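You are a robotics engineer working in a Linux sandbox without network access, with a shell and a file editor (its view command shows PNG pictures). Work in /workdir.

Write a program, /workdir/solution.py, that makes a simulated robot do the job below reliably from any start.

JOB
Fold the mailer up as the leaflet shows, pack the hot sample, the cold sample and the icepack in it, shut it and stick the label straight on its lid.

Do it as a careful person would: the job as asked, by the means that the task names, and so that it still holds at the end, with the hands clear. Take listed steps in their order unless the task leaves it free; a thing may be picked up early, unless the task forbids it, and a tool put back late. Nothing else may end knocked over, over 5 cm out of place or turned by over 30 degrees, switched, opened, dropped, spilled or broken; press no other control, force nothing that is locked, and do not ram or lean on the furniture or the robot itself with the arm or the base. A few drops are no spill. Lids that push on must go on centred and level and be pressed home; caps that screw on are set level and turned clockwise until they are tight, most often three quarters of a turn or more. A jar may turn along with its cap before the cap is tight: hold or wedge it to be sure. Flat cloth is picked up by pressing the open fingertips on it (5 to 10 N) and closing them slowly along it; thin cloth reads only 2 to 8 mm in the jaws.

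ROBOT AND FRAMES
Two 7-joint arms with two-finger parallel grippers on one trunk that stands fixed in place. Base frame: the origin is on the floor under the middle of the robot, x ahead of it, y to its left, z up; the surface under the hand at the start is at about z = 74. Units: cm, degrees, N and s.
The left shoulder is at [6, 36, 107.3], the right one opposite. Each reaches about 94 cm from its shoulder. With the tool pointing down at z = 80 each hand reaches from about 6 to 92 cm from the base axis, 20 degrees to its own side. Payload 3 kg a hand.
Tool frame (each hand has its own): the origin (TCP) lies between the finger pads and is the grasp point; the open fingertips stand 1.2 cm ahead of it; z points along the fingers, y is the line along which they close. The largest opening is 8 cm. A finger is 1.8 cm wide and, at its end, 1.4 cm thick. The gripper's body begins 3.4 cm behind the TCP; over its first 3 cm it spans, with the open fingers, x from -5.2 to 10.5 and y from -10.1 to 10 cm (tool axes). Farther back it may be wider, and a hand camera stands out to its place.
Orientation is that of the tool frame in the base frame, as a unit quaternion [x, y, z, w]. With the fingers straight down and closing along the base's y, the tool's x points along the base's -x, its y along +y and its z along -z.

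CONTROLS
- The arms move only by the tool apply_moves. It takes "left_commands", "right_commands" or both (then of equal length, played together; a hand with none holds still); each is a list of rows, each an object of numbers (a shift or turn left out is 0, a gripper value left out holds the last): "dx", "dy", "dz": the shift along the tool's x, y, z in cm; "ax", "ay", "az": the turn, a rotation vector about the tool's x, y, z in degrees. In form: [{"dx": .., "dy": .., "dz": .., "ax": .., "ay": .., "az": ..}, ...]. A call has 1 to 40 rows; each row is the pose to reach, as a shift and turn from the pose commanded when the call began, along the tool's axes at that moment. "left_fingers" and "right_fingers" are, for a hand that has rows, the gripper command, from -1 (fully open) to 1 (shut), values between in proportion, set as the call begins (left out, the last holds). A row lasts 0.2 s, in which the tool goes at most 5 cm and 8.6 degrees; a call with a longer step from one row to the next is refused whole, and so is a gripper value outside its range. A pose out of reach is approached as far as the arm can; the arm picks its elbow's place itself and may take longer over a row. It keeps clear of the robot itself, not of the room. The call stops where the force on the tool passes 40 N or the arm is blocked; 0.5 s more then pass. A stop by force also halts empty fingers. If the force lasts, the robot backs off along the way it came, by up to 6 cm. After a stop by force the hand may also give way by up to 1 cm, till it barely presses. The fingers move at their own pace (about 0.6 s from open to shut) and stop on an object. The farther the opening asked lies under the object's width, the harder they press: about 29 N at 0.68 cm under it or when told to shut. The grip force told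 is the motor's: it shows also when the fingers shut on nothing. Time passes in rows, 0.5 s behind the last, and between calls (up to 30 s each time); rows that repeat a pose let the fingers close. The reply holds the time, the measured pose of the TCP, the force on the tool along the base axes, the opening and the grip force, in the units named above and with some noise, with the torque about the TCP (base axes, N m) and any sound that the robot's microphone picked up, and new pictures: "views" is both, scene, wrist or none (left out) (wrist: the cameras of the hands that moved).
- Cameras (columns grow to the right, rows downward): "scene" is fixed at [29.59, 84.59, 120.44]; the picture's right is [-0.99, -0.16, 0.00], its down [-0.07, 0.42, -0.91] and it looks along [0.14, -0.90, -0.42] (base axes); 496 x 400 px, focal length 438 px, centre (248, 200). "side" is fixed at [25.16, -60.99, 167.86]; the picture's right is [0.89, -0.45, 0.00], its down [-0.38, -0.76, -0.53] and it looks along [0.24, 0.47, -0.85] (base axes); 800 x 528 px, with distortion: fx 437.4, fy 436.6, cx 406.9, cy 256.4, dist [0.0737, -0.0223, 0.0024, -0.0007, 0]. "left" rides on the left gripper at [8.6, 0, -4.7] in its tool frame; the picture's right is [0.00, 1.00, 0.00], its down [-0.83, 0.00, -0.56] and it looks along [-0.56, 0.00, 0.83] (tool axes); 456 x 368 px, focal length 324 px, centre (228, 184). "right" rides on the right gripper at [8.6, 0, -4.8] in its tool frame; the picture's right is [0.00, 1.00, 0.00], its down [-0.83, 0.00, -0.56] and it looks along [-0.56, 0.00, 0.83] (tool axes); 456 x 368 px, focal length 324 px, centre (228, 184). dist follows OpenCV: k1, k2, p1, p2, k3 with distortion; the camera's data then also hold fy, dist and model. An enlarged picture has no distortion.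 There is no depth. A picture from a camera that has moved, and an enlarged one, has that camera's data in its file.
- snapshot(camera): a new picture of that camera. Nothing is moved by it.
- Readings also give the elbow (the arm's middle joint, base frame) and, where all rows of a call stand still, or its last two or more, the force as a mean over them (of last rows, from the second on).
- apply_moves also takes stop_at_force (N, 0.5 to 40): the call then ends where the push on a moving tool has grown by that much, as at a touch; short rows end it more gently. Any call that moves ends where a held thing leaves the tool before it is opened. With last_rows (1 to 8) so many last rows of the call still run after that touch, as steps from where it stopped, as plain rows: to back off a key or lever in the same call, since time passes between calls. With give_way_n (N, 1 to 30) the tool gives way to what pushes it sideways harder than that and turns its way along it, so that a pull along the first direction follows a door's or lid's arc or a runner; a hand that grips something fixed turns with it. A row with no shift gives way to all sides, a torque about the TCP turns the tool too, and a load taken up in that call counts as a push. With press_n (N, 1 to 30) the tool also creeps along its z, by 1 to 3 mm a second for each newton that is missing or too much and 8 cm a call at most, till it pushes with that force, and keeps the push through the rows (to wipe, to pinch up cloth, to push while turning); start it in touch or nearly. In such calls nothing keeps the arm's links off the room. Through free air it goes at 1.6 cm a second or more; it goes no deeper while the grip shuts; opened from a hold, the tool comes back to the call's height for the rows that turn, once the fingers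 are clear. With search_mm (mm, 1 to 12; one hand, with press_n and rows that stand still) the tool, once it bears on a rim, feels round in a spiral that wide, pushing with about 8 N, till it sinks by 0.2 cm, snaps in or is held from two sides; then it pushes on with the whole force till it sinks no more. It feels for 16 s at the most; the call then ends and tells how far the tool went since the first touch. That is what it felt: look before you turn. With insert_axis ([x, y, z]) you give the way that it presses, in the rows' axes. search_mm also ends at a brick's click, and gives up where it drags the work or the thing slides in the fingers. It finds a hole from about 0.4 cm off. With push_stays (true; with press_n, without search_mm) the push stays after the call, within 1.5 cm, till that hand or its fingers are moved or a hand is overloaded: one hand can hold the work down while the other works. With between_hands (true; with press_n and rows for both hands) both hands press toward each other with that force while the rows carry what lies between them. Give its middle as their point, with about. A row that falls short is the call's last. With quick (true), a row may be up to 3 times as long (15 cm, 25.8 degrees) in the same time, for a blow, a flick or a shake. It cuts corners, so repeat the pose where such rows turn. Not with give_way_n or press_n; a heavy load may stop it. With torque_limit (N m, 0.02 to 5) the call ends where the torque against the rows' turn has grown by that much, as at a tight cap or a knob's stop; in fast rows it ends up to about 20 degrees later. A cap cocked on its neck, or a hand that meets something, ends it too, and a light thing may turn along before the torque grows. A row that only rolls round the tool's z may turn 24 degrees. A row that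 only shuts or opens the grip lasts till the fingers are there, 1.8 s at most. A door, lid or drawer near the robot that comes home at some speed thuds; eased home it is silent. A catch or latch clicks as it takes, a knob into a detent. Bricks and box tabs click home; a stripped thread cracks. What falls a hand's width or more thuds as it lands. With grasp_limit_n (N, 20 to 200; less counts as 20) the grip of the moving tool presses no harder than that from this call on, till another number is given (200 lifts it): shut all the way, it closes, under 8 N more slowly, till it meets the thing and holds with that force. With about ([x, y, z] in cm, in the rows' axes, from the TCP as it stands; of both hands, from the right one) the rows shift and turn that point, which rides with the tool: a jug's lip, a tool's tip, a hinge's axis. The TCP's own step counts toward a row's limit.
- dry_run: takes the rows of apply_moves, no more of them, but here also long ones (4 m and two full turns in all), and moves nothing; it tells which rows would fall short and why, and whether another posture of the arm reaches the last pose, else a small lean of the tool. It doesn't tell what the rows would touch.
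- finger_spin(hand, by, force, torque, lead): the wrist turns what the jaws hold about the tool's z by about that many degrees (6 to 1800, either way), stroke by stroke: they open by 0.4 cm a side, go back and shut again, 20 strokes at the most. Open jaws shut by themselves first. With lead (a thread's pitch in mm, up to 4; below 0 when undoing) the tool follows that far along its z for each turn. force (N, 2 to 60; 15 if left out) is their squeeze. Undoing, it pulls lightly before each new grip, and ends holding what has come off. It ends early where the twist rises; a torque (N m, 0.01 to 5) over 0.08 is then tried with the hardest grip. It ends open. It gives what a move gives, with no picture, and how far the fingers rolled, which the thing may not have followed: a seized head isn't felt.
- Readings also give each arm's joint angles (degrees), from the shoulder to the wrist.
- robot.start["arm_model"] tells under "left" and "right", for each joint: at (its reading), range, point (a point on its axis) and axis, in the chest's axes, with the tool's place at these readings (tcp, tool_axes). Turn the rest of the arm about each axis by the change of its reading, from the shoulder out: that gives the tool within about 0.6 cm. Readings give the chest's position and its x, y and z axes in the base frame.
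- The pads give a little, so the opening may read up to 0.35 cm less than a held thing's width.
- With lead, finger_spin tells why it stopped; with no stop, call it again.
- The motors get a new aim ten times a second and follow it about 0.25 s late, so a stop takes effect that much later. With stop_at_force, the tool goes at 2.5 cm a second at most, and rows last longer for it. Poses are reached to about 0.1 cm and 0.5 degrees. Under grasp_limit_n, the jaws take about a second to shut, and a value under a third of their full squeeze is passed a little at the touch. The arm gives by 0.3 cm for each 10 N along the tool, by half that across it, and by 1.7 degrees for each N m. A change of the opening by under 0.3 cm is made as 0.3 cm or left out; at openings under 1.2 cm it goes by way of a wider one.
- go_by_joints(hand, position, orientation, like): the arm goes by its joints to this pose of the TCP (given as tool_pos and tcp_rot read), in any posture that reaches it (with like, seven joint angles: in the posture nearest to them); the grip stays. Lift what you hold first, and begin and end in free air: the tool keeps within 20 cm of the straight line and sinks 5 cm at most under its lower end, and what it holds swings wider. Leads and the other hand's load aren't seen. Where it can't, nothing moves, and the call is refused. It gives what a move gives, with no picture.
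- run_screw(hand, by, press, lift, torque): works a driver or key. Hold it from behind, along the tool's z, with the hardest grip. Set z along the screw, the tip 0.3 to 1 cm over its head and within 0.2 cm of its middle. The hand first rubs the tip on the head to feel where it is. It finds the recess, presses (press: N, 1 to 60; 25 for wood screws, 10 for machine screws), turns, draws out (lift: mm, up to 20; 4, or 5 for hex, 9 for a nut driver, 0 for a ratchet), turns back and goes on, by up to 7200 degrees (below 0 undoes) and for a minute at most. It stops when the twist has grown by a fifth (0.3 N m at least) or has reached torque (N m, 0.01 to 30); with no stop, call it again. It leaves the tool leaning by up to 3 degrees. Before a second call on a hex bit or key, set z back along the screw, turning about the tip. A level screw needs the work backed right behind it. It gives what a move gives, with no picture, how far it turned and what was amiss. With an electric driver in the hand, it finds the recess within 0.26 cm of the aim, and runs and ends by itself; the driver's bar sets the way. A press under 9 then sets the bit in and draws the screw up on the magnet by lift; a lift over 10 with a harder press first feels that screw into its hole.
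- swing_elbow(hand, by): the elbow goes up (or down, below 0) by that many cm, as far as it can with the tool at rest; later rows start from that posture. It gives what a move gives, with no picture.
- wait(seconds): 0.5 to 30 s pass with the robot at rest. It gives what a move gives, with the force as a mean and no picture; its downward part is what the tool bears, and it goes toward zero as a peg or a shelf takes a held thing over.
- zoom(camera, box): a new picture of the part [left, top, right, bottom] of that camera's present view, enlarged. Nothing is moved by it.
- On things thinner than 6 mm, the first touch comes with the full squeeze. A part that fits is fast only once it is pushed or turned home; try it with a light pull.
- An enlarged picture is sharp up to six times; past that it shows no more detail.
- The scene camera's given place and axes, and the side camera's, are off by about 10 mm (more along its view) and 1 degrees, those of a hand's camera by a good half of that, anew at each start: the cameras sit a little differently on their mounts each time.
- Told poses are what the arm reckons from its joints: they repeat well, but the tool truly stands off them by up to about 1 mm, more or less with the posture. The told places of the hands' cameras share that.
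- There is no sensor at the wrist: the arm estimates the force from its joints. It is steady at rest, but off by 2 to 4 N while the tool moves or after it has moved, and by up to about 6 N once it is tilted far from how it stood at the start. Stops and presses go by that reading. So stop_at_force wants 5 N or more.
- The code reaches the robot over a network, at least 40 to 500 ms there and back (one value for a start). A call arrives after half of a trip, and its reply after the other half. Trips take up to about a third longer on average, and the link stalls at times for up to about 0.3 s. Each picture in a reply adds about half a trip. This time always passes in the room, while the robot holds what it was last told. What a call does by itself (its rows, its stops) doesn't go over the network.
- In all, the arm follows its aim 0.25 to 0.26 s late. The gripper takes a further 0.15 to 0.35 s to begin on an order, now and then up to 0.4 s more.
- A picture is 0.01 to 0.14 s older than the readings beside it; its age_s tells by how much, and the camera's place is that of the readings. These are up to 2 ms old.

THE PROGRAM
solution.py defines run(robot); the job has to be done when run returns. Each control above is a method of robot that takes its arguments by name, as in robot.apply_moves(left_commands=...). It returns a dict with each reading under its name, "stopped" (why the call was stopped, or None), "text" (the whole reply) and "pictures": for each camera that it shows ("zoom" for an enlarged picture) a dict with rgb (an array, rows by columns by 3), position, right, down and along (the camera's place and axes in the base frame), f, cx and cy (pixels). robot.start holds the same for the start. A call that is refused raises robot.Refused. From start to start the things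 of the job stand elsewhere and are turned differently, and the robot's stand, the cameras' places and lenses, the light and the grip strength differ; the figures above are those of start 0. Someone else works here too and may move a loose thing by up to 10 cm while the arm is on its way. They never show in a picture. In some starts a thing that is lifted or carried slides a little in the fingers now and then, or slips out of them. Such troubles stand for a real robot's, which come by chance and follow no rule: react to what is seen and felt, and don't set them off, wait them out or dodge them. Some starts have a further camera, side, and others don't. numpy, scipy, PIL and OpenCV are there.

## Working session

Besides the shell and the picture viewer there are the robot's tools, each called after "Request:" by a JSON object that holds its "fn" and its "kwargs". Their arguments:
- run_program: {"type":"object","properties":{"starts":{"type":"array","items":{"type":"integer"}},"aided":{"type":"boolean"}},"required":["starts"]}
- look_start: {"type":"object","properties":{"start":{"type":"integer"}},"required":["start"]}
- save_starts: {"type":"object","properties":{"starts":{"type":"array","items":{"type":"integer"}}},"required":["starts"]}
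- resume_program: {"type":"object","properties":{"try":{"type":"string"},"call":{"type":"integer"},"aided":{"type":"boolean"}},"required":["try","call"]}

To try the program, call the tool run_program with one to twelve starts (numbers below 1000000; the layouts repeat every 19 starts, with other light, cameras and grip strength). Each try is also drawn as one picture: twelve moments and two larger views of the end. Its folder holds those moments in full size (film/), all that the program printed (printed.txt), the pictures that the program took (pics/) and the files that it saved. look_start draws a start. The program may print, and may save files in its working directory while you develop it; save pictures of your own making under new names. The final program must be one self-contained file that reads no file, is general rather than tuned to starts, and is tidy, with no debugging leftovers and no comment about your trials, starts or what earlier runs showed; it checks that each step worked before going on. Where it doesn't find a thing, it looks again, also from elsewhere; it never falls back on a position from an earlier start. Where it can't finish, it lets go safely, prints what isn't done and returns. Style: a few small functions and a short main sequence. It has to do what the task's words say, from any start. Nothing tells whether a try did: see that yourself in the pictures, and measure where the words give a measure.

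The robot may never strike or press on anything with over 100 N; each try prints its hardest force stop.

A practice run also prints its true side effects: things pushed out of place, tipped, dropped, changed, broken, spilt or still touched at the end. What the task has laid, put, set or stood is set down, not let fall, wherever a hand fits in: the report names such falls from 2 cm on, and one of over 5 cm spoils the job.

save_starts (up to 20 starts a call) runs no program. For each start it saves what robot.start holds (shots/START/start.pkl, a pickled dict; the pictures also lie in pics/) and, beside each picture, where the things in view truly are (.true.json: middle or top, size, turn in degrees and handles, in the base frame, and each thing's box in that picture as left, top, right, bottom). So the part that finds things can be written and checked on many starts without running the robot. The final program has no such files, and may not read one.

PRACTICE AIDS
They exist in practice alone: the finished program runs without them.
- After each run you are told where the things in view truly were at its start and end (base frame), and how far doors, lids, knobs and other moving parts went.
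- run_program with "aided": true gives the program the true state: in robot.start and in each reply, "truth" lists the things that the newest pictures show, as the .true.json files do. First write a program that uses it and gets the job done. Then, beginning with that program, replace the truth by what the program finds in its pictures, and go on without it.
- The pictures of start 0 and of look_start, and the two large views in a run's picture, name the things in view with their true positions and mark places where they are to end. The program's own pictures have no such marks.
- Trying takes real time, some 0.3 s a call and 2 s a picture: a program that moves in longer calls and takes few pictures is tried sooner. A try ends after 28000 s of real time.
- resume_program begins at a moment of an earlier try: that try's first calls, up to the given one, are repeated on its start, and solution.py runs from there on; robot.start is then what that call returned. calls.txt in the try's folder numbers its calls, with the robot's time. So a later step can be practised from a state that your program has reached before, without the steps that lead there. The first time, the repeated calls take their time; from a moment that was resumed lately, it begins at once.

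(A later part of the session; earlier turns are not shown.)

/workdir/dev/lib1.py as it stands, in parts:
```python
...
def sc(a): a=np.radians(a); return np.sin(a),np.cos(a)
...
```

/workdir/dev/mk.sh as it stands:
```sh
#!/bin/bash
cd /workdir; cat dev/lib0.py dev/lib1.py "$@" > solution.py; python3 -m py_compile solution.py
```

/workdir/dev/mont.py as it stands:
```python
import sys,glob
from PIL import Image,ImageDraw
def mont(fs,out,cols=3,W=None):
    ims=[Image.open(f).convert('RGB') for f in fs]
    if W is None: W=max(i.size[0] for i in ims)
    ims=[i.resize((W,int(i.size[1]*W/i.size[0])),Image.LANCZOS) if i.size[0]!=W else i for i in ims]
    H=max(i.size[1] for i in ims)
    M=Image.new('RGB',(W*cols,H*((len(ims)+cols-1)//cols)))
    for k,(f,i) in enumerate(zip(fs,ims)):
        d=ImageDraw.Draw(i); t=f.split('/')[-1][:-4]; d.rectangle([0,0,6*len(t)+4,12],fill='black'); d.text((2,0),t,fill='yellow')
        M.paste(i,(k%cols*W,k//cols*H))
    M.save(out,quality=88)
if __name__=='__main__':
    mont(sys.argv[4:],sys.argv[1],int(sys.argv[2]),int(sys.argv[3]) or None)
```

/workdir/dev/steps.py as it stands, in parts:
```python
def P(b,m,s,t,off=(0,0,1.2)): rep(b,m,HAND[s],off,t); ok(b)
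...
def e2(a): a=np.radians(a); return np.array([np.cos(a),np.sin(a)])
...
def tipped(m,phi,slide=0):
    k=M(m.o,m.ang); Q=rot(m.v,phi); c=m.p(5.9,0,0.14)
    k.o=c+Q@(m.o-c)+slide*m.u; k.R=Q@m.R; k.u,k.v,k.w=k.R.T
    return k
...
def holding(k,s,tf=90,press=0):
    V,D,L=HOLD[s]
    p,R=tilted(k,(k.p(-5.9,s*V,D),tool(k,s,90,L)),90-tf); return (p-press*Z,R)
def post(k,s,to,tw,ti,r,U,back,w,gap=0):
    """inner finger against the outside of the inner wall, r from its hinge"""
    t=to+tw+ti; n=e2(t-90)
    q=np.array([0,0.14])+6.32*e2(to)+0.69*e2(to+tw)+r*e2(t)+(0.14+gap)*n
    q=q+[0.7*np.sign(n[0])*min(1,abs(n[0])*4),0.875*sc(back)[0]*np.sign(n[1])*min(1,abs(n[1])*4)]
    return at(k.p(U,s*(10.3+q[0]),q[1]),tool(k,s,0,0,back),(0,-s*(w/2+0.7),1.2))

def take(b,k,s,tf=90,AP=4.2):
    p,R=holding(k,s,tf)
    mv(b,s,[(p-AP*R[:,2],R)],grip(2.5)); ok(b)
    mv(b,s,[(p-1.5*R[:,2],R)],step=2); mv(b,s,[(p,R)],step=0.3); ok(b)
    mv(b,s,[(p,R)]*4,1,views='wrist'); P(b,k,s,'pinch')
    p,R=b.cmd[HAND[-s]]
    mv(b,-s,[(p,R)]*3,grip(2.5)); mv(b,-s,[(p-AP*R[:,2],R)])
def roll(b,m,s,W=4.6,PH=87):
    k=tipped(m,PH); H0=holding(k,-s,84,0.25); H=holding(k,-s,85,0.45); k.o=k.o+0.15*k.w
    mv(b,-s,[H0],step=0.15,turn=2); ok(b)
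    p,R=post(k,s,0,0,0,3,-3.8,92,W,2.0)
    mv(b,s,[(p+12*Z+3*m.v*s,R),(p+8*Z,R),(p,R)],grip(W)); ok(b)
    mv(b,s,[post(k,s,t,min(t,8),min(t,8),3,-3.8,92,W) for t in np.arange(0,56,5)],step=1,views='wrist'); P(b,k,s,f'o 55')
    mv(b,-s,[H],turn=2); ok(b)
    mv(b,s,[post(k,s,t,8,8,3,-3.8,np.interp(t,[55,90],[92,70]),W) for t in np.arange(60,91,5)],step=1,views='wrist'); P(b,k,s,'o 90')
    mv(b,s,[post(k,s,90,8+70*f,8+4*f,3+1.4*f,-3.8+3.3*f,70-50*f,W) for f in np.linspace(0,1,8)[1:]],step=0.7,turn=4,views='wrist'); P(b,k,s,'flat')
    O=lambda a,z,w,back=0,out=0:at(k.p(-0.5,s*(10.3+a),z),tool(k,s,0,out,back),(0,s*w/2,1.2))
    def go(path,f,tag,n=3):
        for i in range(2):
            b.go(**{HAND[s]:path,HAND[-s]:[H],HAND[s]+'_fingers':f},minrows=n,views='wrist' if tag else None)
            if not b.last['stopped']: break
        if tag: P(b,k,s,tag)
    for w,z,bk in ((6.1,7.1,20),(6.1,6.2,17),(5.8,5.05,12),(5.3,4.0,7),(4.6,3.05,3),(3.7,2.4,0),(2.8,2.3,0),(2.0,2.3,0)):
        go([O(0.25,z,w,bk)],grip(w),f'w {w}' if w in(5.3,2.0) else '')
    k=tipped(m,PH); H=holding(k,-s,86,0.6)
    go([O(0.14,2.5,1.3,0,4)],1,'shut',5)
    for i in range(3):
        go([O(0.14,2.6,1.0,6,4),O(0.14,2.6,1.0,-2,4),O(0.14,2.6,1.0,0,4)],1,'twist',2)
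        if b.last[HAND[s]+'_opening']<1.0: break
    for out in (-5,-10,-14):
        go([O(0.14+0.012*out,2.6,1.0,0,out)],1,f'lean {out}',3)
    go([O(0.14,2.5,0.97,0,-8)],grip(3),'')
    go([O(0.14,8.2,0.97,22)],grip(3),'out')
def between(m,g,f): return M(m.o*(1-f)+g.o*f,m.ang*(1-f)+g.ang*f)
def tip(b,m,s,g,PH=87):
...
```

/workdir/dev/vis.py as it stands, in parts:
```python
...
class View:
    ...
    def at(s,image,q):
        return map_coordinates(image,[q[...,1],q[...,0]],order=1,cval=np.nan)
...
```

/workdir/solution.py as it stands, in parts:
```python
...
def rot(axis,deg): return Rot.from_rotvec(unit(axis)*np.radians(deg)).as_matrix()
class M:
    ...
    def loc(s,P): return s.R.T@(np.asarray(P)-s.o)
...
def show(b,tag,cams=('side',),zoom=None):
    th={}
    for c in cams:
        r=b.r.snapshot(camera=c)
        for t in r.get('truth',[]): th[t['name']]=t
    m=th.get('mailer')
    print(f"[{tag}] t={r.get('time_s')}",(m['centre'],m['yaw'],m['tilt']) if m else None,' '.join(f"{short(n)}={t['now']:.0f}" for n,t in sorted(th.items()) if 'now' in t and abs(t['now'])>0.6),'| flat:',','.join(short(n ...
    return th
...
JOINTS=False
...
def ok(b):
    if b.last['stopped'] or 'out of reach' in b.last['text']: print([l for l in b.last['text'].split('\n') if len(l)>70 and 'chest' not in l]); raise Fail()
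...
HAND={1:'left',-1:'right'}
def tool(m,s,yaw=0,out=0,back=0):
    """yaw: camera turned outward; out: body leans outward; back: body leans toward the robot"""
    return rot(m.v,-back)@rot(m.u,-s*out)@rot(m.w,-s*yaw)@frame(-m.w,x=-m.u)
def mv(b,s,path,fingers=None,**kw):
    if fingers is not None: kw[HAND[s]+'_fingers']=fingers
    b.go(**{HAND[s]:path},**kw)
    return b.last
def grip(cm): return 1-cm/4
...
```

Request:
{"fn": "resume_program", "kwargs": {"try": "079_start16", "call": 79, "aided": true}}

```text
start 16: the program ran to its end; ended at 236 s after 33 calls; force stops 0; side effects: sample box front is still touched; sample box left roll is still touched; picture: runs/080_start16/film.png
truly, at the start (base frame, cm): mailer middle [38.5, -7.3, 74.1], turned -88.0 degrees; hot sample middle [56.5, 29.9, 75.2], turned 12.0 degrees; mailer inside top [38.9, -7.3, 74.3], turned -88.0 degrees; cold sample middle [54.6, 37.1, 75.2], turned 15.0 degrees; icepack middle [52.7, 44.4, 75.2], turned 18.0 degrees; label middle [46.2, -41.2, 81.5], turned -115.0 degrees; sample box leaflet middle [80.9, -15.8, 87.3], turned -105.0 degrees; sample tray middle [54.6, 37.1, 74.4], turned 15.0 degrees; mailer tuck flap middle [65.0, -6.6, 74.1], turned to -0.0 degrees (shut 90.0, open 0.0); mailer right lid wing middle [56.8, -18.4, 74.1], turned to 0.0 degrees (shut 90.0, open 0.0); mailer lid middle [56.4, -6.8, 74.1], turned to -0.0 degrees (shut 90.0, open 0.0); mailer right back ear middle [47.8, -19.7, 74.1], turned to 0.0 degrees (shut 90.0, open 0.0); mailer left inner wall middle [38.0, 13.1, 74.1], turned to 0.0 degrees (shut 90.0, open 0.0); mailer back wall middle [47.6, -7.1, 74.1], turned to -0.0 degrees (shut 90.0, open 0.0); mailer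 left wall top middle [38.1, 9.7, 74.1], turned to 0.0 degrees (shut 90.0, open 0.0); mailer left back ear middle [47.1, 5.5, 74.1], turned to 0.0 degrees (shut 90.0, open 0.0)
truly, at the end (base frame, cm): mailer middle [35.3, 1.2, 80.0], turned -104.0 degrees; hot sample middle [56.5, 29.9, 75.2], turned 12.0 degrees; mailer inside top [35.4, 1.1, 79.6], turned -104.0 degrees; cold sample middle [54.6, 37.1, 75.2], turned 15.0 degrees; icepack middle [52.7, 44.4, 75.2], turned 18.0 degrees; label middle [46.2, -41.2, 81.5], turned -115.0 degrees; mailer left front ear middle [40.7, 10.1, 83.5], turned to 89.5 degrees (shut 90.0, open 0.0); mailer right inner wall middle [40.5, -13.6, 80.1], turned to 1.3 degrees (shut 90.0, open 0.0); mailer front wall middle [38.3, 0.4, 86.1], turned to 87.3 degrees (shut 90.0, open 0.0); mailer left outer wall middle [40.8, 10.5, 80.1], turned to 89.6 degrees (shut 90.0, open 0.0); mailer right lid wing middle [44.3, -12.9, 74.2], turned to 0.1 degrees (shut 90.0, open 0.0); mailer right wall top middle [37.0, -13.8, 80.1], turned to 55.1 degrees (shut 90.0, open 0.0); mailer right front ear middle [35.9, -9.5, 83.5], turned to 84.8 degrees (shut 90.0, open 0.0); mailer lid middle [47.0, -1.7, 74.2], turned to -0.0 degrees (shut 90.0, open 0.0); mailer right back ear middle [35.8, -9.4, 76.8], turned to 86.8 degrees (shut 90.0, open 0.0); mailer right outer wall middle [34.8, -11.4, 80.1], turned to 51.5 degrees (shut 90.0, open 0.0)
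truly, parts that move: mailer tuck flap turns from 90 (shut) to 0 (open) degrees: -0 at the start, -0 to -0 on the way, -0 at the end; mailer right lid wing turns from 90 (shut) to 0 (open) degrees: 0 at the start, 0 to 0.1 on the way, 0.1 at the end; mailer lid turns from 90 (shut) to 0 (open) degrees: -0 at the start, -0 to -0 on the way, -0 at the end; mailer right back ear turns from 90 (shut) to 0 (open) degrees: 0 at the start, 0 to 90 on the way, 86.8 at the end; mailer left inner wall turns from 90 (shut) to 0 (open) degrees: 0 at the start, 0 to 109.8 on the way, 96.6 at the end; mailer back wall turns from 90 (shut) to 0 (open) degrees: -0 at the start, -0 to 88.8 on the way, 88.8 at the end; mailer left wall top turns from 90 (shut) to 0 (open) degrees: 0 at the start, 0 to 97.9 on the way, 82.8 at the end; mailer left back ear turns from 90 (shut) to 0 (open) degrees: 0 at the start, 0 to 0 on the way, 0 at the end
 [-0.59, -37.69, 139.22]
o 55 tip [ -3.83 -19.11   7.84] F [-0.8 -0.1  0.1] Fo [-2.8  1.2  2. ] 4.56 (array([ 0. , -0.1,  0.2]), -90.0, 86) B=86.3 F=86.4 Low=89.6 Lwt=82.7 Rbe=84.9 Riw=4.5 Row=56.9 Rwt=5.8  [-35, 7, 55, 154, -25, 18, 43]
o 90 tip [ -3.84 -13.29  10.9 ] F [-1.3 -0.4 -1.7] Fo [-7.5  4.9 -0. ] 4.56 (array([ 0. , -0.1,  0.2]), -89.0, 87) B=87.2 F=87.6 Low=89.6 Lwt=82.8 Rbe=90.0 Rfe=90.0 Riw=6.3 Row=90.4 Rwt=8.2  [-28, 28, 54, 130, -20, 51, 40]
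flat tip [-0.49 -8.26  7.08] F [-2.5  2.3 -0.1] Fo [-7.7  3.4 -1.1] 4.58 (array([ 0. , -0.1,  0.1]), -90.0, 87) F=87.7 Low=89.6 Lwt=82.8 Rbe=89.7 Rfe=89.7 Riw=9.8 Row=90.1 Rwt=78.8  [-12, 63, 45, 91, -5, 100, 39]
w 5.3 tip [-0.54 -7.89  4.16] F [1.3 0.1 1.8] Fo [-6.   0.4 -3.7] 5.32 (array([-0. ,  0.3, -1. ]), -96.0, 87) B=87.4 F=87.8 Low=89.6 Lwt=82.8 Rbe=89.9 Rfe=89.9 Riw=8.1 Row=90.3 Rwt=90.8  [-11, 69, 44, 87, 0, 108, 41]
w 2.0 tip [-0.56 -9.42  2.41] F [1.5 6.1 0.4] Fo [-5.5  1.1 -2.1] 2.04 (array([-0.1,  0.9, -1.8]), -102.0, 89) B=88.8 F=86.7 Low=89.6 Lwt=82.8 Rbe=89.2 Rfe=89.1 Riw=9.6 Row=86.5 Rwt=95.3  [-12, 71, 43, 89, 2, 111, 41]
shut tip [-0.48 -9.84  2.63] F [ 1.7  3.2 -1.5] Fo [-9.6  1.8 -3.4] 0.0 (array([-0.1,  1. , -1.7]), -103.0, 89) F=87.2 Low=89.6 Lwt=82.8 Rbe=88.7 Rfe=88.2 Riw=7.1 Row=78.8 Rwt=94.8  [-15, 70, 44, 91, 3, 108, 42]
twist tip [-0.54 -9.94  2.73] F [ 0.7  1.7 -1.2] Fo [-7.4  0.9 -1.4] 0.0 (array([-0.1,  1. , -1.7]), -103.0, 89) F=87.2 Low=89.6 Lwt=82.8 Rbe=88.6 Rfe=88.1 Riw=6.8 Row=77.6 Rwt=93.5  [-15, 70, 43, 91, 4, 108, 41]
lean -5 tip [-0.55 -9.91  2.69] F [ 0.6  2.  -0. ] Fo [-9.4  0.2 -1.8] 0.0 (array([-0.1,  1. , -1.8]), -103.0, 89) F=87.2 Low=89.6 Lwt=82.8 Rbe=88.6 Rfe=88.0 Riw=7.5 Row=77.1 Rwt=95.5  [-10, 72, 43, 86, -1, 115, 40]
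lean -10 tip [-0.52 -9.86  2.7 ] F [-0.7 -0.5  1.8] Fo [-7.4  0.3 -1.6] 0.0 (array([-0.1,  1. , -1.8]), -104.0, 89) F=87.2 Low=89.6 Lwt=82.8 Rbe=88.6 Rfe=90.4 Riw=8.2 Row=77.4 Rwt=95.1  [-6, 73, 43, 82, -4, 119, 39]
lean -14 tip [-0.56 -9.84  2.64] F [0.8 1.9 2.3] Fo [-8.1  0.6 -2.2] 0.0 (array([-0.1,  1.1, -1.9]), -104.0, 89) F=87.2 Low=89.6 Lwt=82.8 Rbe=88.6 Rfe=88.5 Riw=8.2 Row=77.3 Rwt=95.1  [-4, 74, 43, 80, -6, 122, 38]
out tip [-0.52 -9.95  8.19] F [-0.4  2.9 -2.8] Fo [-6.6  1.5 -1. ] 3.0 (array([-0.1,  1.2, -1.8]), -104.0, 90) F=87.4 Low=89.6 Lwt=82.8 Rbe=86.8 Rfe=84.8 Riw=1.3 Rwt=55.1  [-13, 62, 45, 92, -7, 99, 38]
[rolled] t=None ([35.3, 1.2, 80.0], -104.0, 90) F=87 Lfe=90 Low=90 Rbe=87 Rfe=85 Riw=1 Row=52 Rwt=55 | flat: lid,Rwing
```

```bash
cd /workdir; head -12 runs/080_start16/printed.txt | cut -c1-250;  tail -n +80 runs/080_start16/calls.txt | awk '{printf "%s %s %s; ", $1,$2,$4}'; ls runs/080_start16/pics/*.png | tr '\n' ' '
```

```text
resumed /workdir/runs/079_start16/state.pkl
pinch tip [-5.96  6.04  3.99] F [-1.3  5.   0.4] Fo [-6.   1.6 -2.4] 0.28 (array([-0.1,  0. ,  0.1]), -90.0, 88) B=88.2 F=88.8 Low=89.6 Lwt=82.7 Rbe=75.7 Rfe=76.9  [19, 43, -1, 107, 51, 107, -70]
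reset [17, -27, 2, 160, 1, 47, 18] [-0.59, -37.69, 139.22]
o 55 tip [ -3.83 -19.11   7.84] F [-0.8 -0.1  0.1] Fo [-2.8  1.2  2. ] 4.56 (array([ 0. , -0.1,  0.2]), -90.0, 86) B=86.3 F=86.4 Low=89.6 Lwt=82.7 Rbe=84.9 Riw=4.5 Row=56.9 Rwt=5.8  [-35, 7, 55, 154, -25, 18, 43]
o 90 tip [ -3.84 -13.29  10.9 ] F [-1.3 -0.4 -1.7] Fo [-7.5  4.9 -0. ] 4.56 (array([ 0. , -0.1,  0.2]), -89.0, 87) B=87.2 F=87.6 Low=89.6 Lwt=82.8 Rbe=90.0 Rfe=90.0 Riw=6.3 Row=90.4 Rwt=8.2  [-28, 28, 54, 130, -20, 51, 40]
flat tip [-0.49 -8.26  7.08] F [-2.5  2.3 -0.1] Fo [-7.7  3.4 -1.1] 4.58 (array([ 0. , -0.1,  0.1]), -90.0, 87) F=87.7 Low=89.6 Lwt=82.8 Rbe=89.7 Rfe=89.7 Riw=9.8 Row=90.1 Rwt=78.8  [-12, 63, 45, 91, -5, 100, 39]
w 5.3 tip [-0.54 -7.89  4.16] F [1.3 0.1 1.8] Fo [-6.   0.4 -3.7] 5.32 (array([-0. ,  0.3, -1. ]), -96.0, 87) B=87.4 F=87.8 Low=89.6 Lwt=82.8 Rbe=89.9 Rfe=89.9 Riw=8.1 Row=90.3 Rwt=90.8  [-11, 69, 44, 87, 0, 108, 41]
w 2.0 tip [-0.56 -9.42  2.41] F [1.5 6.1 0.4] Fo [-5.5  1.1 -2.1] 2.04 (array([-0.1,  0.9, -1.8]), -102.0, 89) B=88.8 F=86.7 Low=89.6 Lwt=82.8 Rbe=89.2 Rfe=89.1 Riw=9.6 Row=86.5 Rwt=95.3  [-12, 71, 43, 89, 2, 111, 41]
shut tip [-0.48 -9.84  2.63] F [ 1.7  3.2 -1.5] Fo [-9.6  1.8 -3.4] 0.0 (array([-0.1,  1. , -1.7]), -103.0, 89) F=87.2 Low=89.6 Lwt=82.8 Rbe=88.7 Rfe=88.2 Riw=7.1 Row=78.8 Rwt=94.8  [-15, 70, 44, 91, 3, 108, 42]
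twist tip [-0.54 -9.94  2.73] F [ 0.7  1.7 -1.2] Fo [-7.4  0.9 -1.4] 0.0 (array([-0.1,  1. , -1.7]), -103.0, 89) F=87.2 Low=89.6 Lwt=82.8 Rbe=88.6 Rfe=88.1 Riw=6.8 Row=77.6 Rwt=93.5  [-15, 70, 43, 91, 4, 108, 41]
lean -5 tip [-0.55 -9.91  2.69] F [ 0.6  2.  -0. ] Fo [-9.4  0.2 -1.8] 0.0 (array([-0.1,  1. , -1.8]), -103.0, 89) F=87.2 Low=89.6 Lwt=82.8 Rbe=88.6 Rfe=88.0 Riw=7.5 Row=77.1 Rwt=95.5  [-10, 72, 43, 86, -1, 115, 40]
lean -10 tip [-0.52 -9.86  2.7 ] F [-0.7 -0.5  1.8] Fo [-7.4  0.3 -1.6] 0.0 (array([-0.1,  1. , -1.8]), -104.0, 89) F=87.2 Low=89.6 Lwt=82.8 Rbe=88.6 Rfe=90.4 Riw=8.2 Row=77.4 Rwt=95.1  [-6, 73, 43, 82, -4, 119, 39]
80 183.7 apply_moves; 81 184.6 apply_moves; 82 185.7 apply_moves; 83 186.7 apply_moves; 84 188.4 apply_moves; 85 190.3 apply_moves; 86 193.1 apply_moves; 87 194.2 apply_moves; 88 195.5 apply_moves; 89 198.4 go_by_joints; 90 199.7 apply_moves; 91 201.6 apply_moves; 92 205.5 apply_moves; 93 206.5 apply_moves; 94 209.2 apply_moves; 95 212.7 apply_moves; 96 214.6 apply_moves; 97 215.8 apply_moves; 98 217.1 apply_moves; 99 218.4 apply_moves; 100 219.8 apply_moves; 101 221.1 apply_moves; 102 222.4 apply_moves; 103 223.7 apply_moves; 104 225.5 apply_moves; 105 227.6 apply_moves; 106 229.0 apply_moves; 107 230.4 apply_moves; 108 231.9 apply_moves; 109 234.2 apply_moves; 110 235.7 apply_moves; 111 236.0 snapshot; 112 236.3 snapshot; runs/080_start16/pics/109_left.png runs/080_start16/pics/109_right.png runs/080_start16/pics/116_left.png runs/080_start16/pics/124_right.png runs/080_start16/pics/127_right.png runs/080_start16/pics/128_right.png runs/080_start16/pics/133_left.png runs/080_start16/pics/133_right.png runs/080_start16/pics/137_left.png runs/080_start16/pics/137_right.png runs/080_start16/pics/138_left.png runs/080_start16/pics/138_right.png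 runs/080_start16/pics/139_left.png runs/080_start16/pics/139_right.png runs/080_start16/pics/140_left.png runs/080_start16/pics/140_right.png runs/080_start16/pics/142_left.png runs/080_start16/pics/142_right.png runs/080_start16/pics/143_left.png runs/080_start16/pics/143_right.png runs/080_start16/pics/145_left.png runs/080_start16/pics/145_right.png runs/080_start16/pics/146_side.png runs/080_start16/pics/147_scene.png 
```

```bash
cd /workdir; R=runs/080_start16/pics; python3 dev/mont.py /tmp/a.jpg 3 520 $R/109_left.png $R/128_right.png $R/133_left.png $R/133_right.png $R/146_side.png $R/147_scene.png
```

```text
(no output)
```

View /tmp/a.jpg

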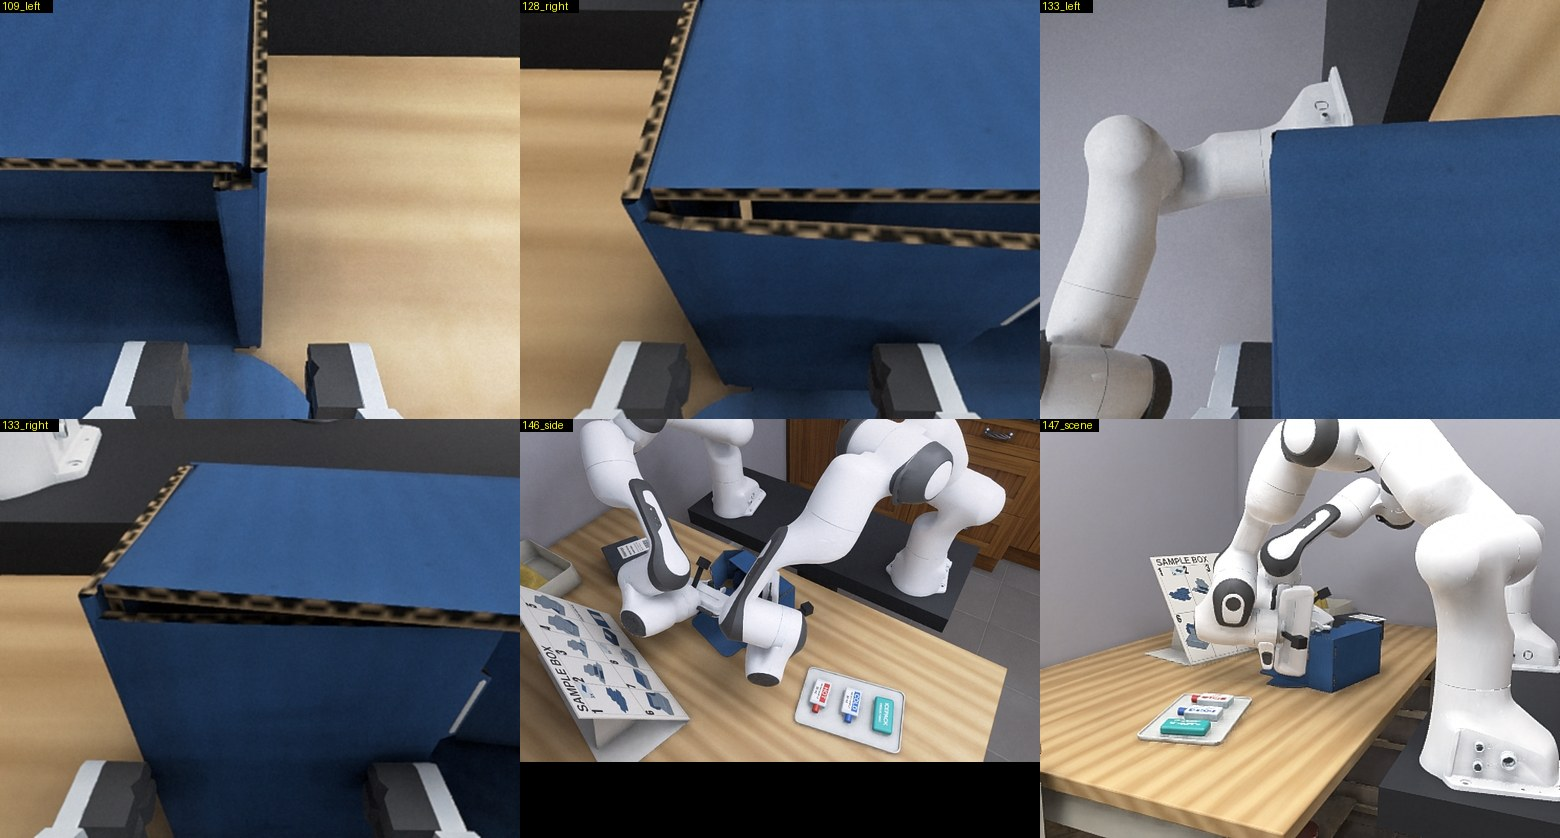

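```bash
cd /workdir; python3 - <<'E'
s=open('dev/steps.py').read()
a=s.index("def post("); b=s.index("def take(b,k")
s=s[:a]+'''def leaning(k,s,out,back): return rot(k.u,-s*out)@tool(k,s,0,0,back)
def post(k,s,to,tw,ti,r,U,back,w,gap=0,out=0):
    """inner finger against the outside of the inner wall, r from its hinge"""
    t=to+tw+ti; n=e2(t-90); R=leaning(k,s,out,back)
    q=np.array([0,0.14])+6.32*e2(to)+0.69*e2(to+tw)+r*e2(t)+(0.14+gap)*n
    side=np.clip(4*R.T@(s*n[0]*k.v+n[1]*k.w),-1,1)
    return at(k.p(U,s*(10.3+q[0]),q[1]),R,(-0.875*side[0],-s*(w/2+0.7)-0.7*side[1],1.2))

'''+s[b:]
a=s.index("def roll(b,m"); b=s.index("def between(")
s=s[:a]+'''def roll(b,m,s,W=7.6,PH=87):
    k=tipped(m,PH); H0=holding(k,-s,84,0.25); H=holding(k,-s,85,0.45); k.o=k.o+0.15*k.w
    mv(b,-s,[H0],step=0.15,turn=2); ok(b)
    p,R=post(k,s,0,0,0,3,-3.8,92,W,2.0)
    mv(b,s,[(p+12*Z+3*m.v*s,R),(p+8*Z,R),(p,R)],grip(W)); ok(b)
    mv(b,s,[post(k,s,t,min(t,8),min(t,8),3,-3.8,92,W) for t in np.arange(0,56,5)],step=1,views='wrist'); P(b,k,s,f'o 55')
    b.go(**{HAND[s]:[post(k,s,t,8,8,3,-3.8,np.interp(t,[55,90],[92,70]),W) for t in np.arange(60,91,5)],HAND[-s]:[H]},step=1,views='wrist'); P(b,k,s,'o 90')
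    mv(b,s,[post(k,s,90,8+44*f,8,3+1.0*f,-3.8+3.3*f,70-40*f,W,0,52*f) for f in np.linspace(0,1,9)[1:]],step=1.2,views='wrist'); P(b,k,s,'150')
    O=lambda a,z,w,back=0,out=0:at(k.p(-0.5,s*(10.3+a),z),leaning(k,s,out,back),(0,s*w/2,1.2))
    def go(path,f,tag,n=3):
        for i in range(2):
            b.go(**{HAND[s]:path,HAND[-s]:[H],HAND[s]+'_fingers':f},minrows=n,views='wrist' if tag else None)
            if not b.last['stopped']: break
        if tag: P(b,k,s,tag)
    go([O(-0.1,2.9,W,30,52),O(-0.1,2.9,W,26,40)],grip(W),'planted',2)
    for w,z,bk,out in ((6.6,2.9,22,33),(5.7,2.8,17,24),(4.7,2.7,11,14),(3.7,2.5,5,6),(2.8,2.35,0,4),(2.0,2.3,0,4)):
        go([O(-0.1 if w>4 else 0.1,z,w,bk,out)],grip(w),f'w {w}',2)
    k=tipped(m,PH); H=holding(k,-s,86,0.6)
    go([O(0.14,2.5,1.3,0,4)],1,'shut',5)
    for i in range(3):
        go([O(0.14,2.6,1.0,6,4),O(0.14,2.6,1.0,-2,4),O(0.14,2.6,1.0,0,4)],1,'twist',2)
        if b.last[HAND[s]+'_opening']<1.0: break
    for out in (-5,-10,-14):
        go([O(0.14+0.012*out,2.6,1.0,0,out)],1,f'lean {out}',3)
    go([O(0.14,2.5,0.97,0,-8)],grip(3),'')
    go([O(0.14,8.2,0.97,22)],grip(3),'out')
'''+s[b:]
open('dev/steps.py','w').write(s)
E
cat > dev/e64.py <<'E'
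HIDE={'Lfe','Lbe','Low','Lwt','Liw','Rbe','Rfe'}; JOINTS=False
def main(b):
    g=M(*b.S['g']); k=tipped(g,87)
    roll(b,g,-1)
    show(b,'rolled',('side','scene'))
E
dev/mk.sh dev/vis.py dev/steps.py dev/e64.py
cat > /tmp/chk.py <<'E'
exec(open('/workdir/solution.py').read())
g=M((31.6,0),0); k=tipped(g,87); s=-1
a=post(k,s,90,52,8,4,-0.5,30,7.6,0,52); o=at(k.p(-0.5,s*(10.3-0.1),2.9),leaning(k,s,52,30),(0,s*7.6/2,1.2))
print(k.loc(a[0]),k.loc(o[0]))
E
python3 /tmp/chk.py
```

```text
[-0.34 -9.87  6.92] [-1.1  -8.68  6.53]
```

```bash
cd /workdir; python3 - <<'E'
s=open('dev/steps.py').read()
s=s.replace("O=lambda a,z,w,back=0,out=0:at(k.p(-0.5,s*(10.3+a),z),leaning(k,s,out,back),(0,s*w/2,1.2))","O=lambda a,z,w,back=0,out=0:at(k.p(-0.5,s*(10.3+a+0.875*abs(sc(back)[0]*sc(out)[0])),z+0.875*abs(sc(back)[0])*sc(out)[1]*(w>2)),leaning(k,s,out,back),(0,s*w/2,1.2))")
s=s.replace("8+44*f,8,3+1.0*f,-3.8+3.3*f","8+44*f,8,3+1.5*f,-3.8+2.8*f")
open('dev/steps.py','w').write(s)
E
dev/mk.sh dev/vis.py dev/steps.py dev/e64.py
```

```text
(no output)
```

Request:
{"fn": "resume_program", "kwargs": {"try": "080_start16", "call": 89, "aided": true}}

```text
start 16: the program ran to its end; ended at 238 s after 22 calls; force stops 0; side effects: sample box front is still touched; picture: runs/081_start16/film.png
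truly, at the start (base frame, cm): mailer middle [38.5, -7.3, 74.1], turned -88.0 degrees; hot sample middle [56.5, 29.9, 75.2], turned 12.0 degrees; mailer inside top [38.9, -7.3, 74.3], turned -88.0 degrees; cold sample middle [54.6, 37.1, 75.2], turned 15.0 degrees; icepack middle [52.7, 44.4, 75.2], turned 18.0 degrees; label middle [46.2, -41.2, 81.5], turned -115.0 degrees; sample box leaflet middle [80.9, -15.8, 87.3], turned -105.0 degrees; sample tray middle [54.6, 37.1, 74.4], turned 15.0 degrees; mailer tuck flap middle [65.0, -6.6, 74.1], turned to -0.0 degrees (shut 90.0, open 0.0); mailer right lid wing middle [56.8, -18.4, 74.1], turned to 0.0 degrees (shut 90.0, open 0.0); mailer lid middle [56.4, -6.8, 74.1], turned to -0.0 degrees (shut 90.0, open 0.0); mailer right back ear middle [47.8, -19.7, 74.1], turned to 0.0 degrees (shut 90.0, open 0.0); mailer left inner wall middle [38.0, 13.1, 74.1], turned to 0.0 degrees (shut 90.0, open 0.0); mailer back wall middle [47.6, -7.1, 74.1], turned to -0.0 degrees (shut 90.0, open 0.0); mailer left wall top middle [38.1, 9.7, 74.1], turned to 0.0 degrees (shut 90.0, open 0.0); mailer left back ear middle [47.1, 5.5, 74.1], turned to 0.0 degrees (shut 90.0, open 0.0)
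truly, at the end (base frame, cm): mailer middle [37.0, 0.1, 80.0], turned -91.0 degrees; hot sample middle [56.5, 29.9, 75.2], turned 12.0 degrees; mailer inside top [37.2, 0.1, 79.6], turned -91.0 degrees; cold sample middle [54.6, 37.1, 75.2], turned 15.0 degrees; icepack middle [52.7, 44.4, 75.2], turned 18.0 degrees; label middle [46.2, -41.2, 81.5], turned -115.0 degrees; mailer right wall top middle [43.2, -10.1, 80.2], turned to 82.8 degrees (shut 90.0, open 0.0); mailer right inner wall middle [40.2, -9.6, 80.1], turned to 96.5 degrees (shut 90.0, open 0.0); mailer right outer wall middle [40.1, -10.3, 80.1], turned to 89.6 degrees (shut 90.0, open 0.0); mailer right front ear middle [39.9, -10.0, 83.5], turned to 89.5 degrees (shut 90.0, open 0.0); mailer front wall middle [40.0, 0.0, 86.1], turned to 88.4 degrees (shut 90.0, open 0.0); mailer left wall top middle [43.5, 10.0, 80.2], turned to 82.8 degrees (shut 90.0, open 0.0); mailer left outer wall middle [40.3, 10.4, 80.1], turned to 89.6 degrees (shut 90.0, open 0.0); mailer right lid wing middle [49.2, -11.6, 74.3], turned to 0.1 degrees (shut 90.0, open 0.0); mailer lid middle [49.3, -0.1, 74.3], turned to -0.1 degrees (shut 90.0, open 0.0); mailer back wall middle [40.4, 0.0, 74.2], turned to 88.7 degrees (shut 90.0, open 0.0)
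truly, parts that move: mailer tuck flap turns from 90 (shut) to 0 (open) degrees: -0 at the start, -0 to -0 on the way, -0 at the end; mailer right lid wing turns from 90 (shut) to 0 (open) degrees: 0 at the start, 0 to 0.1 on the way, 0.1 at the end; mailer lid turns from 90 (shut) to 0 (open) degrees: -0 at the start, -0.1 to -0 on the way, -0.1 at the end; mailer right back ear turns from 90 (shut) to 0 (open) degrees: 0 at the start, 0 to 90 on the way, 89.5 at the end; mailer left inner wall turns from 90 (shut) to 0 (open) degrees: 0 at the start, 0 to 96.7 on the way, 96.5 at the end; mailer back wall turns from 90 (shut) to 0 (open) degrees: -0 at the start, -0 to 88.7 on the way, 88.7 at the end; mailer left wall top turns from 90 (shut) to 0 (open) degrees: 0 at the start, 0 to 82.8 on the way, 82.8 at the end; mailer left back ear turns from 90 (shut) to 0 (open) degrees: 0 at the start, 0 to 0 on the way, 0 at the end
9.0, 87) B=87.8 F=87.1 Riw=6.1 Row=90.4 Rwt=8.1  
150 tip [-0.33 -8.63  6.59] F [-1.5  0.6  0.8] Fo [-7.7  0.6 -0.4] 7.58 (array([ 0. , -0.1,  0.1]), -89.0, 87) F=87.3 Riw=11.5 Row=90.4 Rwt=47.5  
planted tip [-0.48 -7.75  5.67] F [ 1.9 -1.9 -0.2] Fo [-8.3  4.7 -1.6] 7.62 (array([ 0.,  0., -0.]), -90.0, 87) B=87.8 F=87.4 Riw=10.8 Row=90.4  
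w 6.6 tip [-0.49 -7.76  5.04] F [ 0.6 -3.3 -0.4] Fo [-9.6  7.1 -0.1] 6.68 (array([ 0.,  0., -0.]), -90.0, 87) B=87.8 F=87.5 Riw=11.1 Row=90.4  
w 5.7 tip [-0.49 -7.82  4.24] F [ 0.4 -2.7 -0.8] Fo [-8.8  6.8 -0.4] 5.76 (array([ 0. ,  0.1, -0. ]), -90.0, 87) B=87.8 F=87.5 Riw=10.4 Row=90.4  
STOPPED stopped in row 2 (right hand): the held thing left the tool; the commanded pose is now the measured one
w 4.7 tip [-0.51 -8.11  3.56] F [-0.2 -3.4 -1. ] Fo [-8.9  7.7 -0.7] 4.68 (array([ 0. ,  0.1, -0. ]), -90.0, 87) B=87.8 F=87.5 Riw=22.4 Row=90.4  
w 3.7 tip [-0.51 -8.59  2.93] F [-0.9  1.3  0.5] Fo [-8.9  5.5 -2.1] 3.72 (array([ 0. ,  0.1, -0.1]), -90.0, 87) B=87.8 F=87.5 Riw=38.0 Row=90.4 Rwt=99.5  
w 2.8 tip [-0.5  -9.06  2.61] F [-0.1  1.5 -0.2] Fo [-7.6  4.  -1.2] 2.78 (array([ 0. ,  0. , -0.1]), -91.0, 87) B=87.8 F=87.5 Riw=51.4 Row=90.4 Rwt=99.4  
w 2.0 tip [-0.51 -9.4   2.55] F [-0.   1.2  1.5] Fo [-7.8  5.1 -1.6] 2.12 (array([ 0. ,  0. , -0.1]), -91.0, 87) B=87.9 F=87.5 Riw=61.5 Row=89.7 Rwt=98.6  
shut tip [-0.5  -9.61  2.69] F [ 0.7  6.1 -0.2] Fo [-11.5   3.3   1.4] 1.92 (array([ 0. , -0.1, -0.1]), -91.0, 88) B=87.9 F=87.8 Riw=68.2 Row=89.1 Rwt=94.3  
twist tip [ -0.51 -10.08   2.72] F [ 0.4 -0.5 -2.1] Fo [-12.1   1.9  -2.8] 0.96 (array([ 0. , -0.1, -0.2]), -91.0, 87) B=88.0 F=88.4 Riw=109.1 Row=89.9 Rwt=69.4  
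  TEXT 231.4 ['heard: click, click']
lean -5 tip [ -0.5  -10.13   2.8 ] F [ 2.1 -3.7  1.4] Fo [-11.7   2.9  -2.1] 1.0 (array([ 0. ,  0. , -0.1]), -91.0, 88) B=87.9 F=88.1 Riw=100.9 Row=90.4 Rwt=79.5 ['heard: click, click'] 
lean -10 tip [ -0.5  -10.12   2.74] F [ 0.2 -6.1  3. ] Fo [-11.6   5.1  -2.9] 1.12 (array([ 0. ,  0.1, -0.1]), -91.0, 88) B=87.9 F=88.2 Riw=99.5 Row=90.4 Rwt=80.9  
lean -14 tip [ -0.5  -10.14   2.76] F [ 0.7 -8.5  2.9] Fo [-11.7   6.3  -2.3] 1.26 (array([ 0. ,  0.1, -0.1]), -91.0, 88) B=88.0 F=88.3 Riw=97.8 Row=90.4 Rwt=82.6  
out tip [-0.46 -9.88  8.28] F [ 0.   1.9 -1.7] Fo [-8.5  4.3  0.8] 2.98 (array([ 0. ,  0.1, -0.1]), -91.0, 88) F=88.4 Riw=96.5 Row=89.6 Rwt=82.8  
[rolled] t=None ([37.0, 0.1, 80.0], -91.0, 88) B=89 F=88 Low=90 Lwt=83 Rfe=90 Riw=96 Row=90 Rwt=83 | flat: lid,Rwing
```

```bash
cd /workdir; tail -4 runs/081_start16/calls.txt; ls runs/*/pics/*zoom*.png | head -20; cat shots/16/*/*side*.true.json 2>/dev/null | head -c 200; ls shots/16
```

```text
108 235.7 s apply_moves
109 237.0 s apply_moves
110 237.3 s snapshot
111 237.6 s snapshot
runs/002_start0/pics/001_zoom.png
runs/002_start0/pics/002_zoom.png
runs/002_start0/pics/003_zoom.png
runs/002_start0/pics/004_zoom.png
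runs/002_start0/pics/005_zoom.png
runs/002_start0/pics/006_zoom.png
runs/003_start0/pics/003_zoom.png
runs/003_start0/pics/004_zoom.png
runs/003_start0/pics/005_zoom.png
runs/003_start0/pics/006_zoom.png
runs/003_start0/pics/008_zoom.png
runs/003_start0/pics/009_zoom.png
runs/003_start0/pics/012_zoom.png
runs/003_start0/pics/013_zoom.png
runs/003_start0/pics/014_zoom.png
runs/003_start0/pics/015_zoom.png
runs/004_start6/pics/009_zoom.png
runs/004_start6/pics/010_zoom.png
runs/004_start6/pics/014_zoom.png
runs/004_start6/pics/015_zoom.png
{"time_s": 0.0, "things": [{"name": "mailer", "centre": [38.5, -7.3, 74.1], "size": [20.6, 11.8, 0.3], "yaw": -88.0, "tilt": 0, "foot_top_z": [74.0, 74.3], "box": [280, 227, 400, 306]}, {"name": "hot pics
start.pkl
```

```bash
cd /workdir; python3 dev/mont.py /tmp/a.jpg 4 400 runs/003_start0/pics/*zoom.png runs/003_start0/pics/00[12]_*.png
```

```text
(no output)
```

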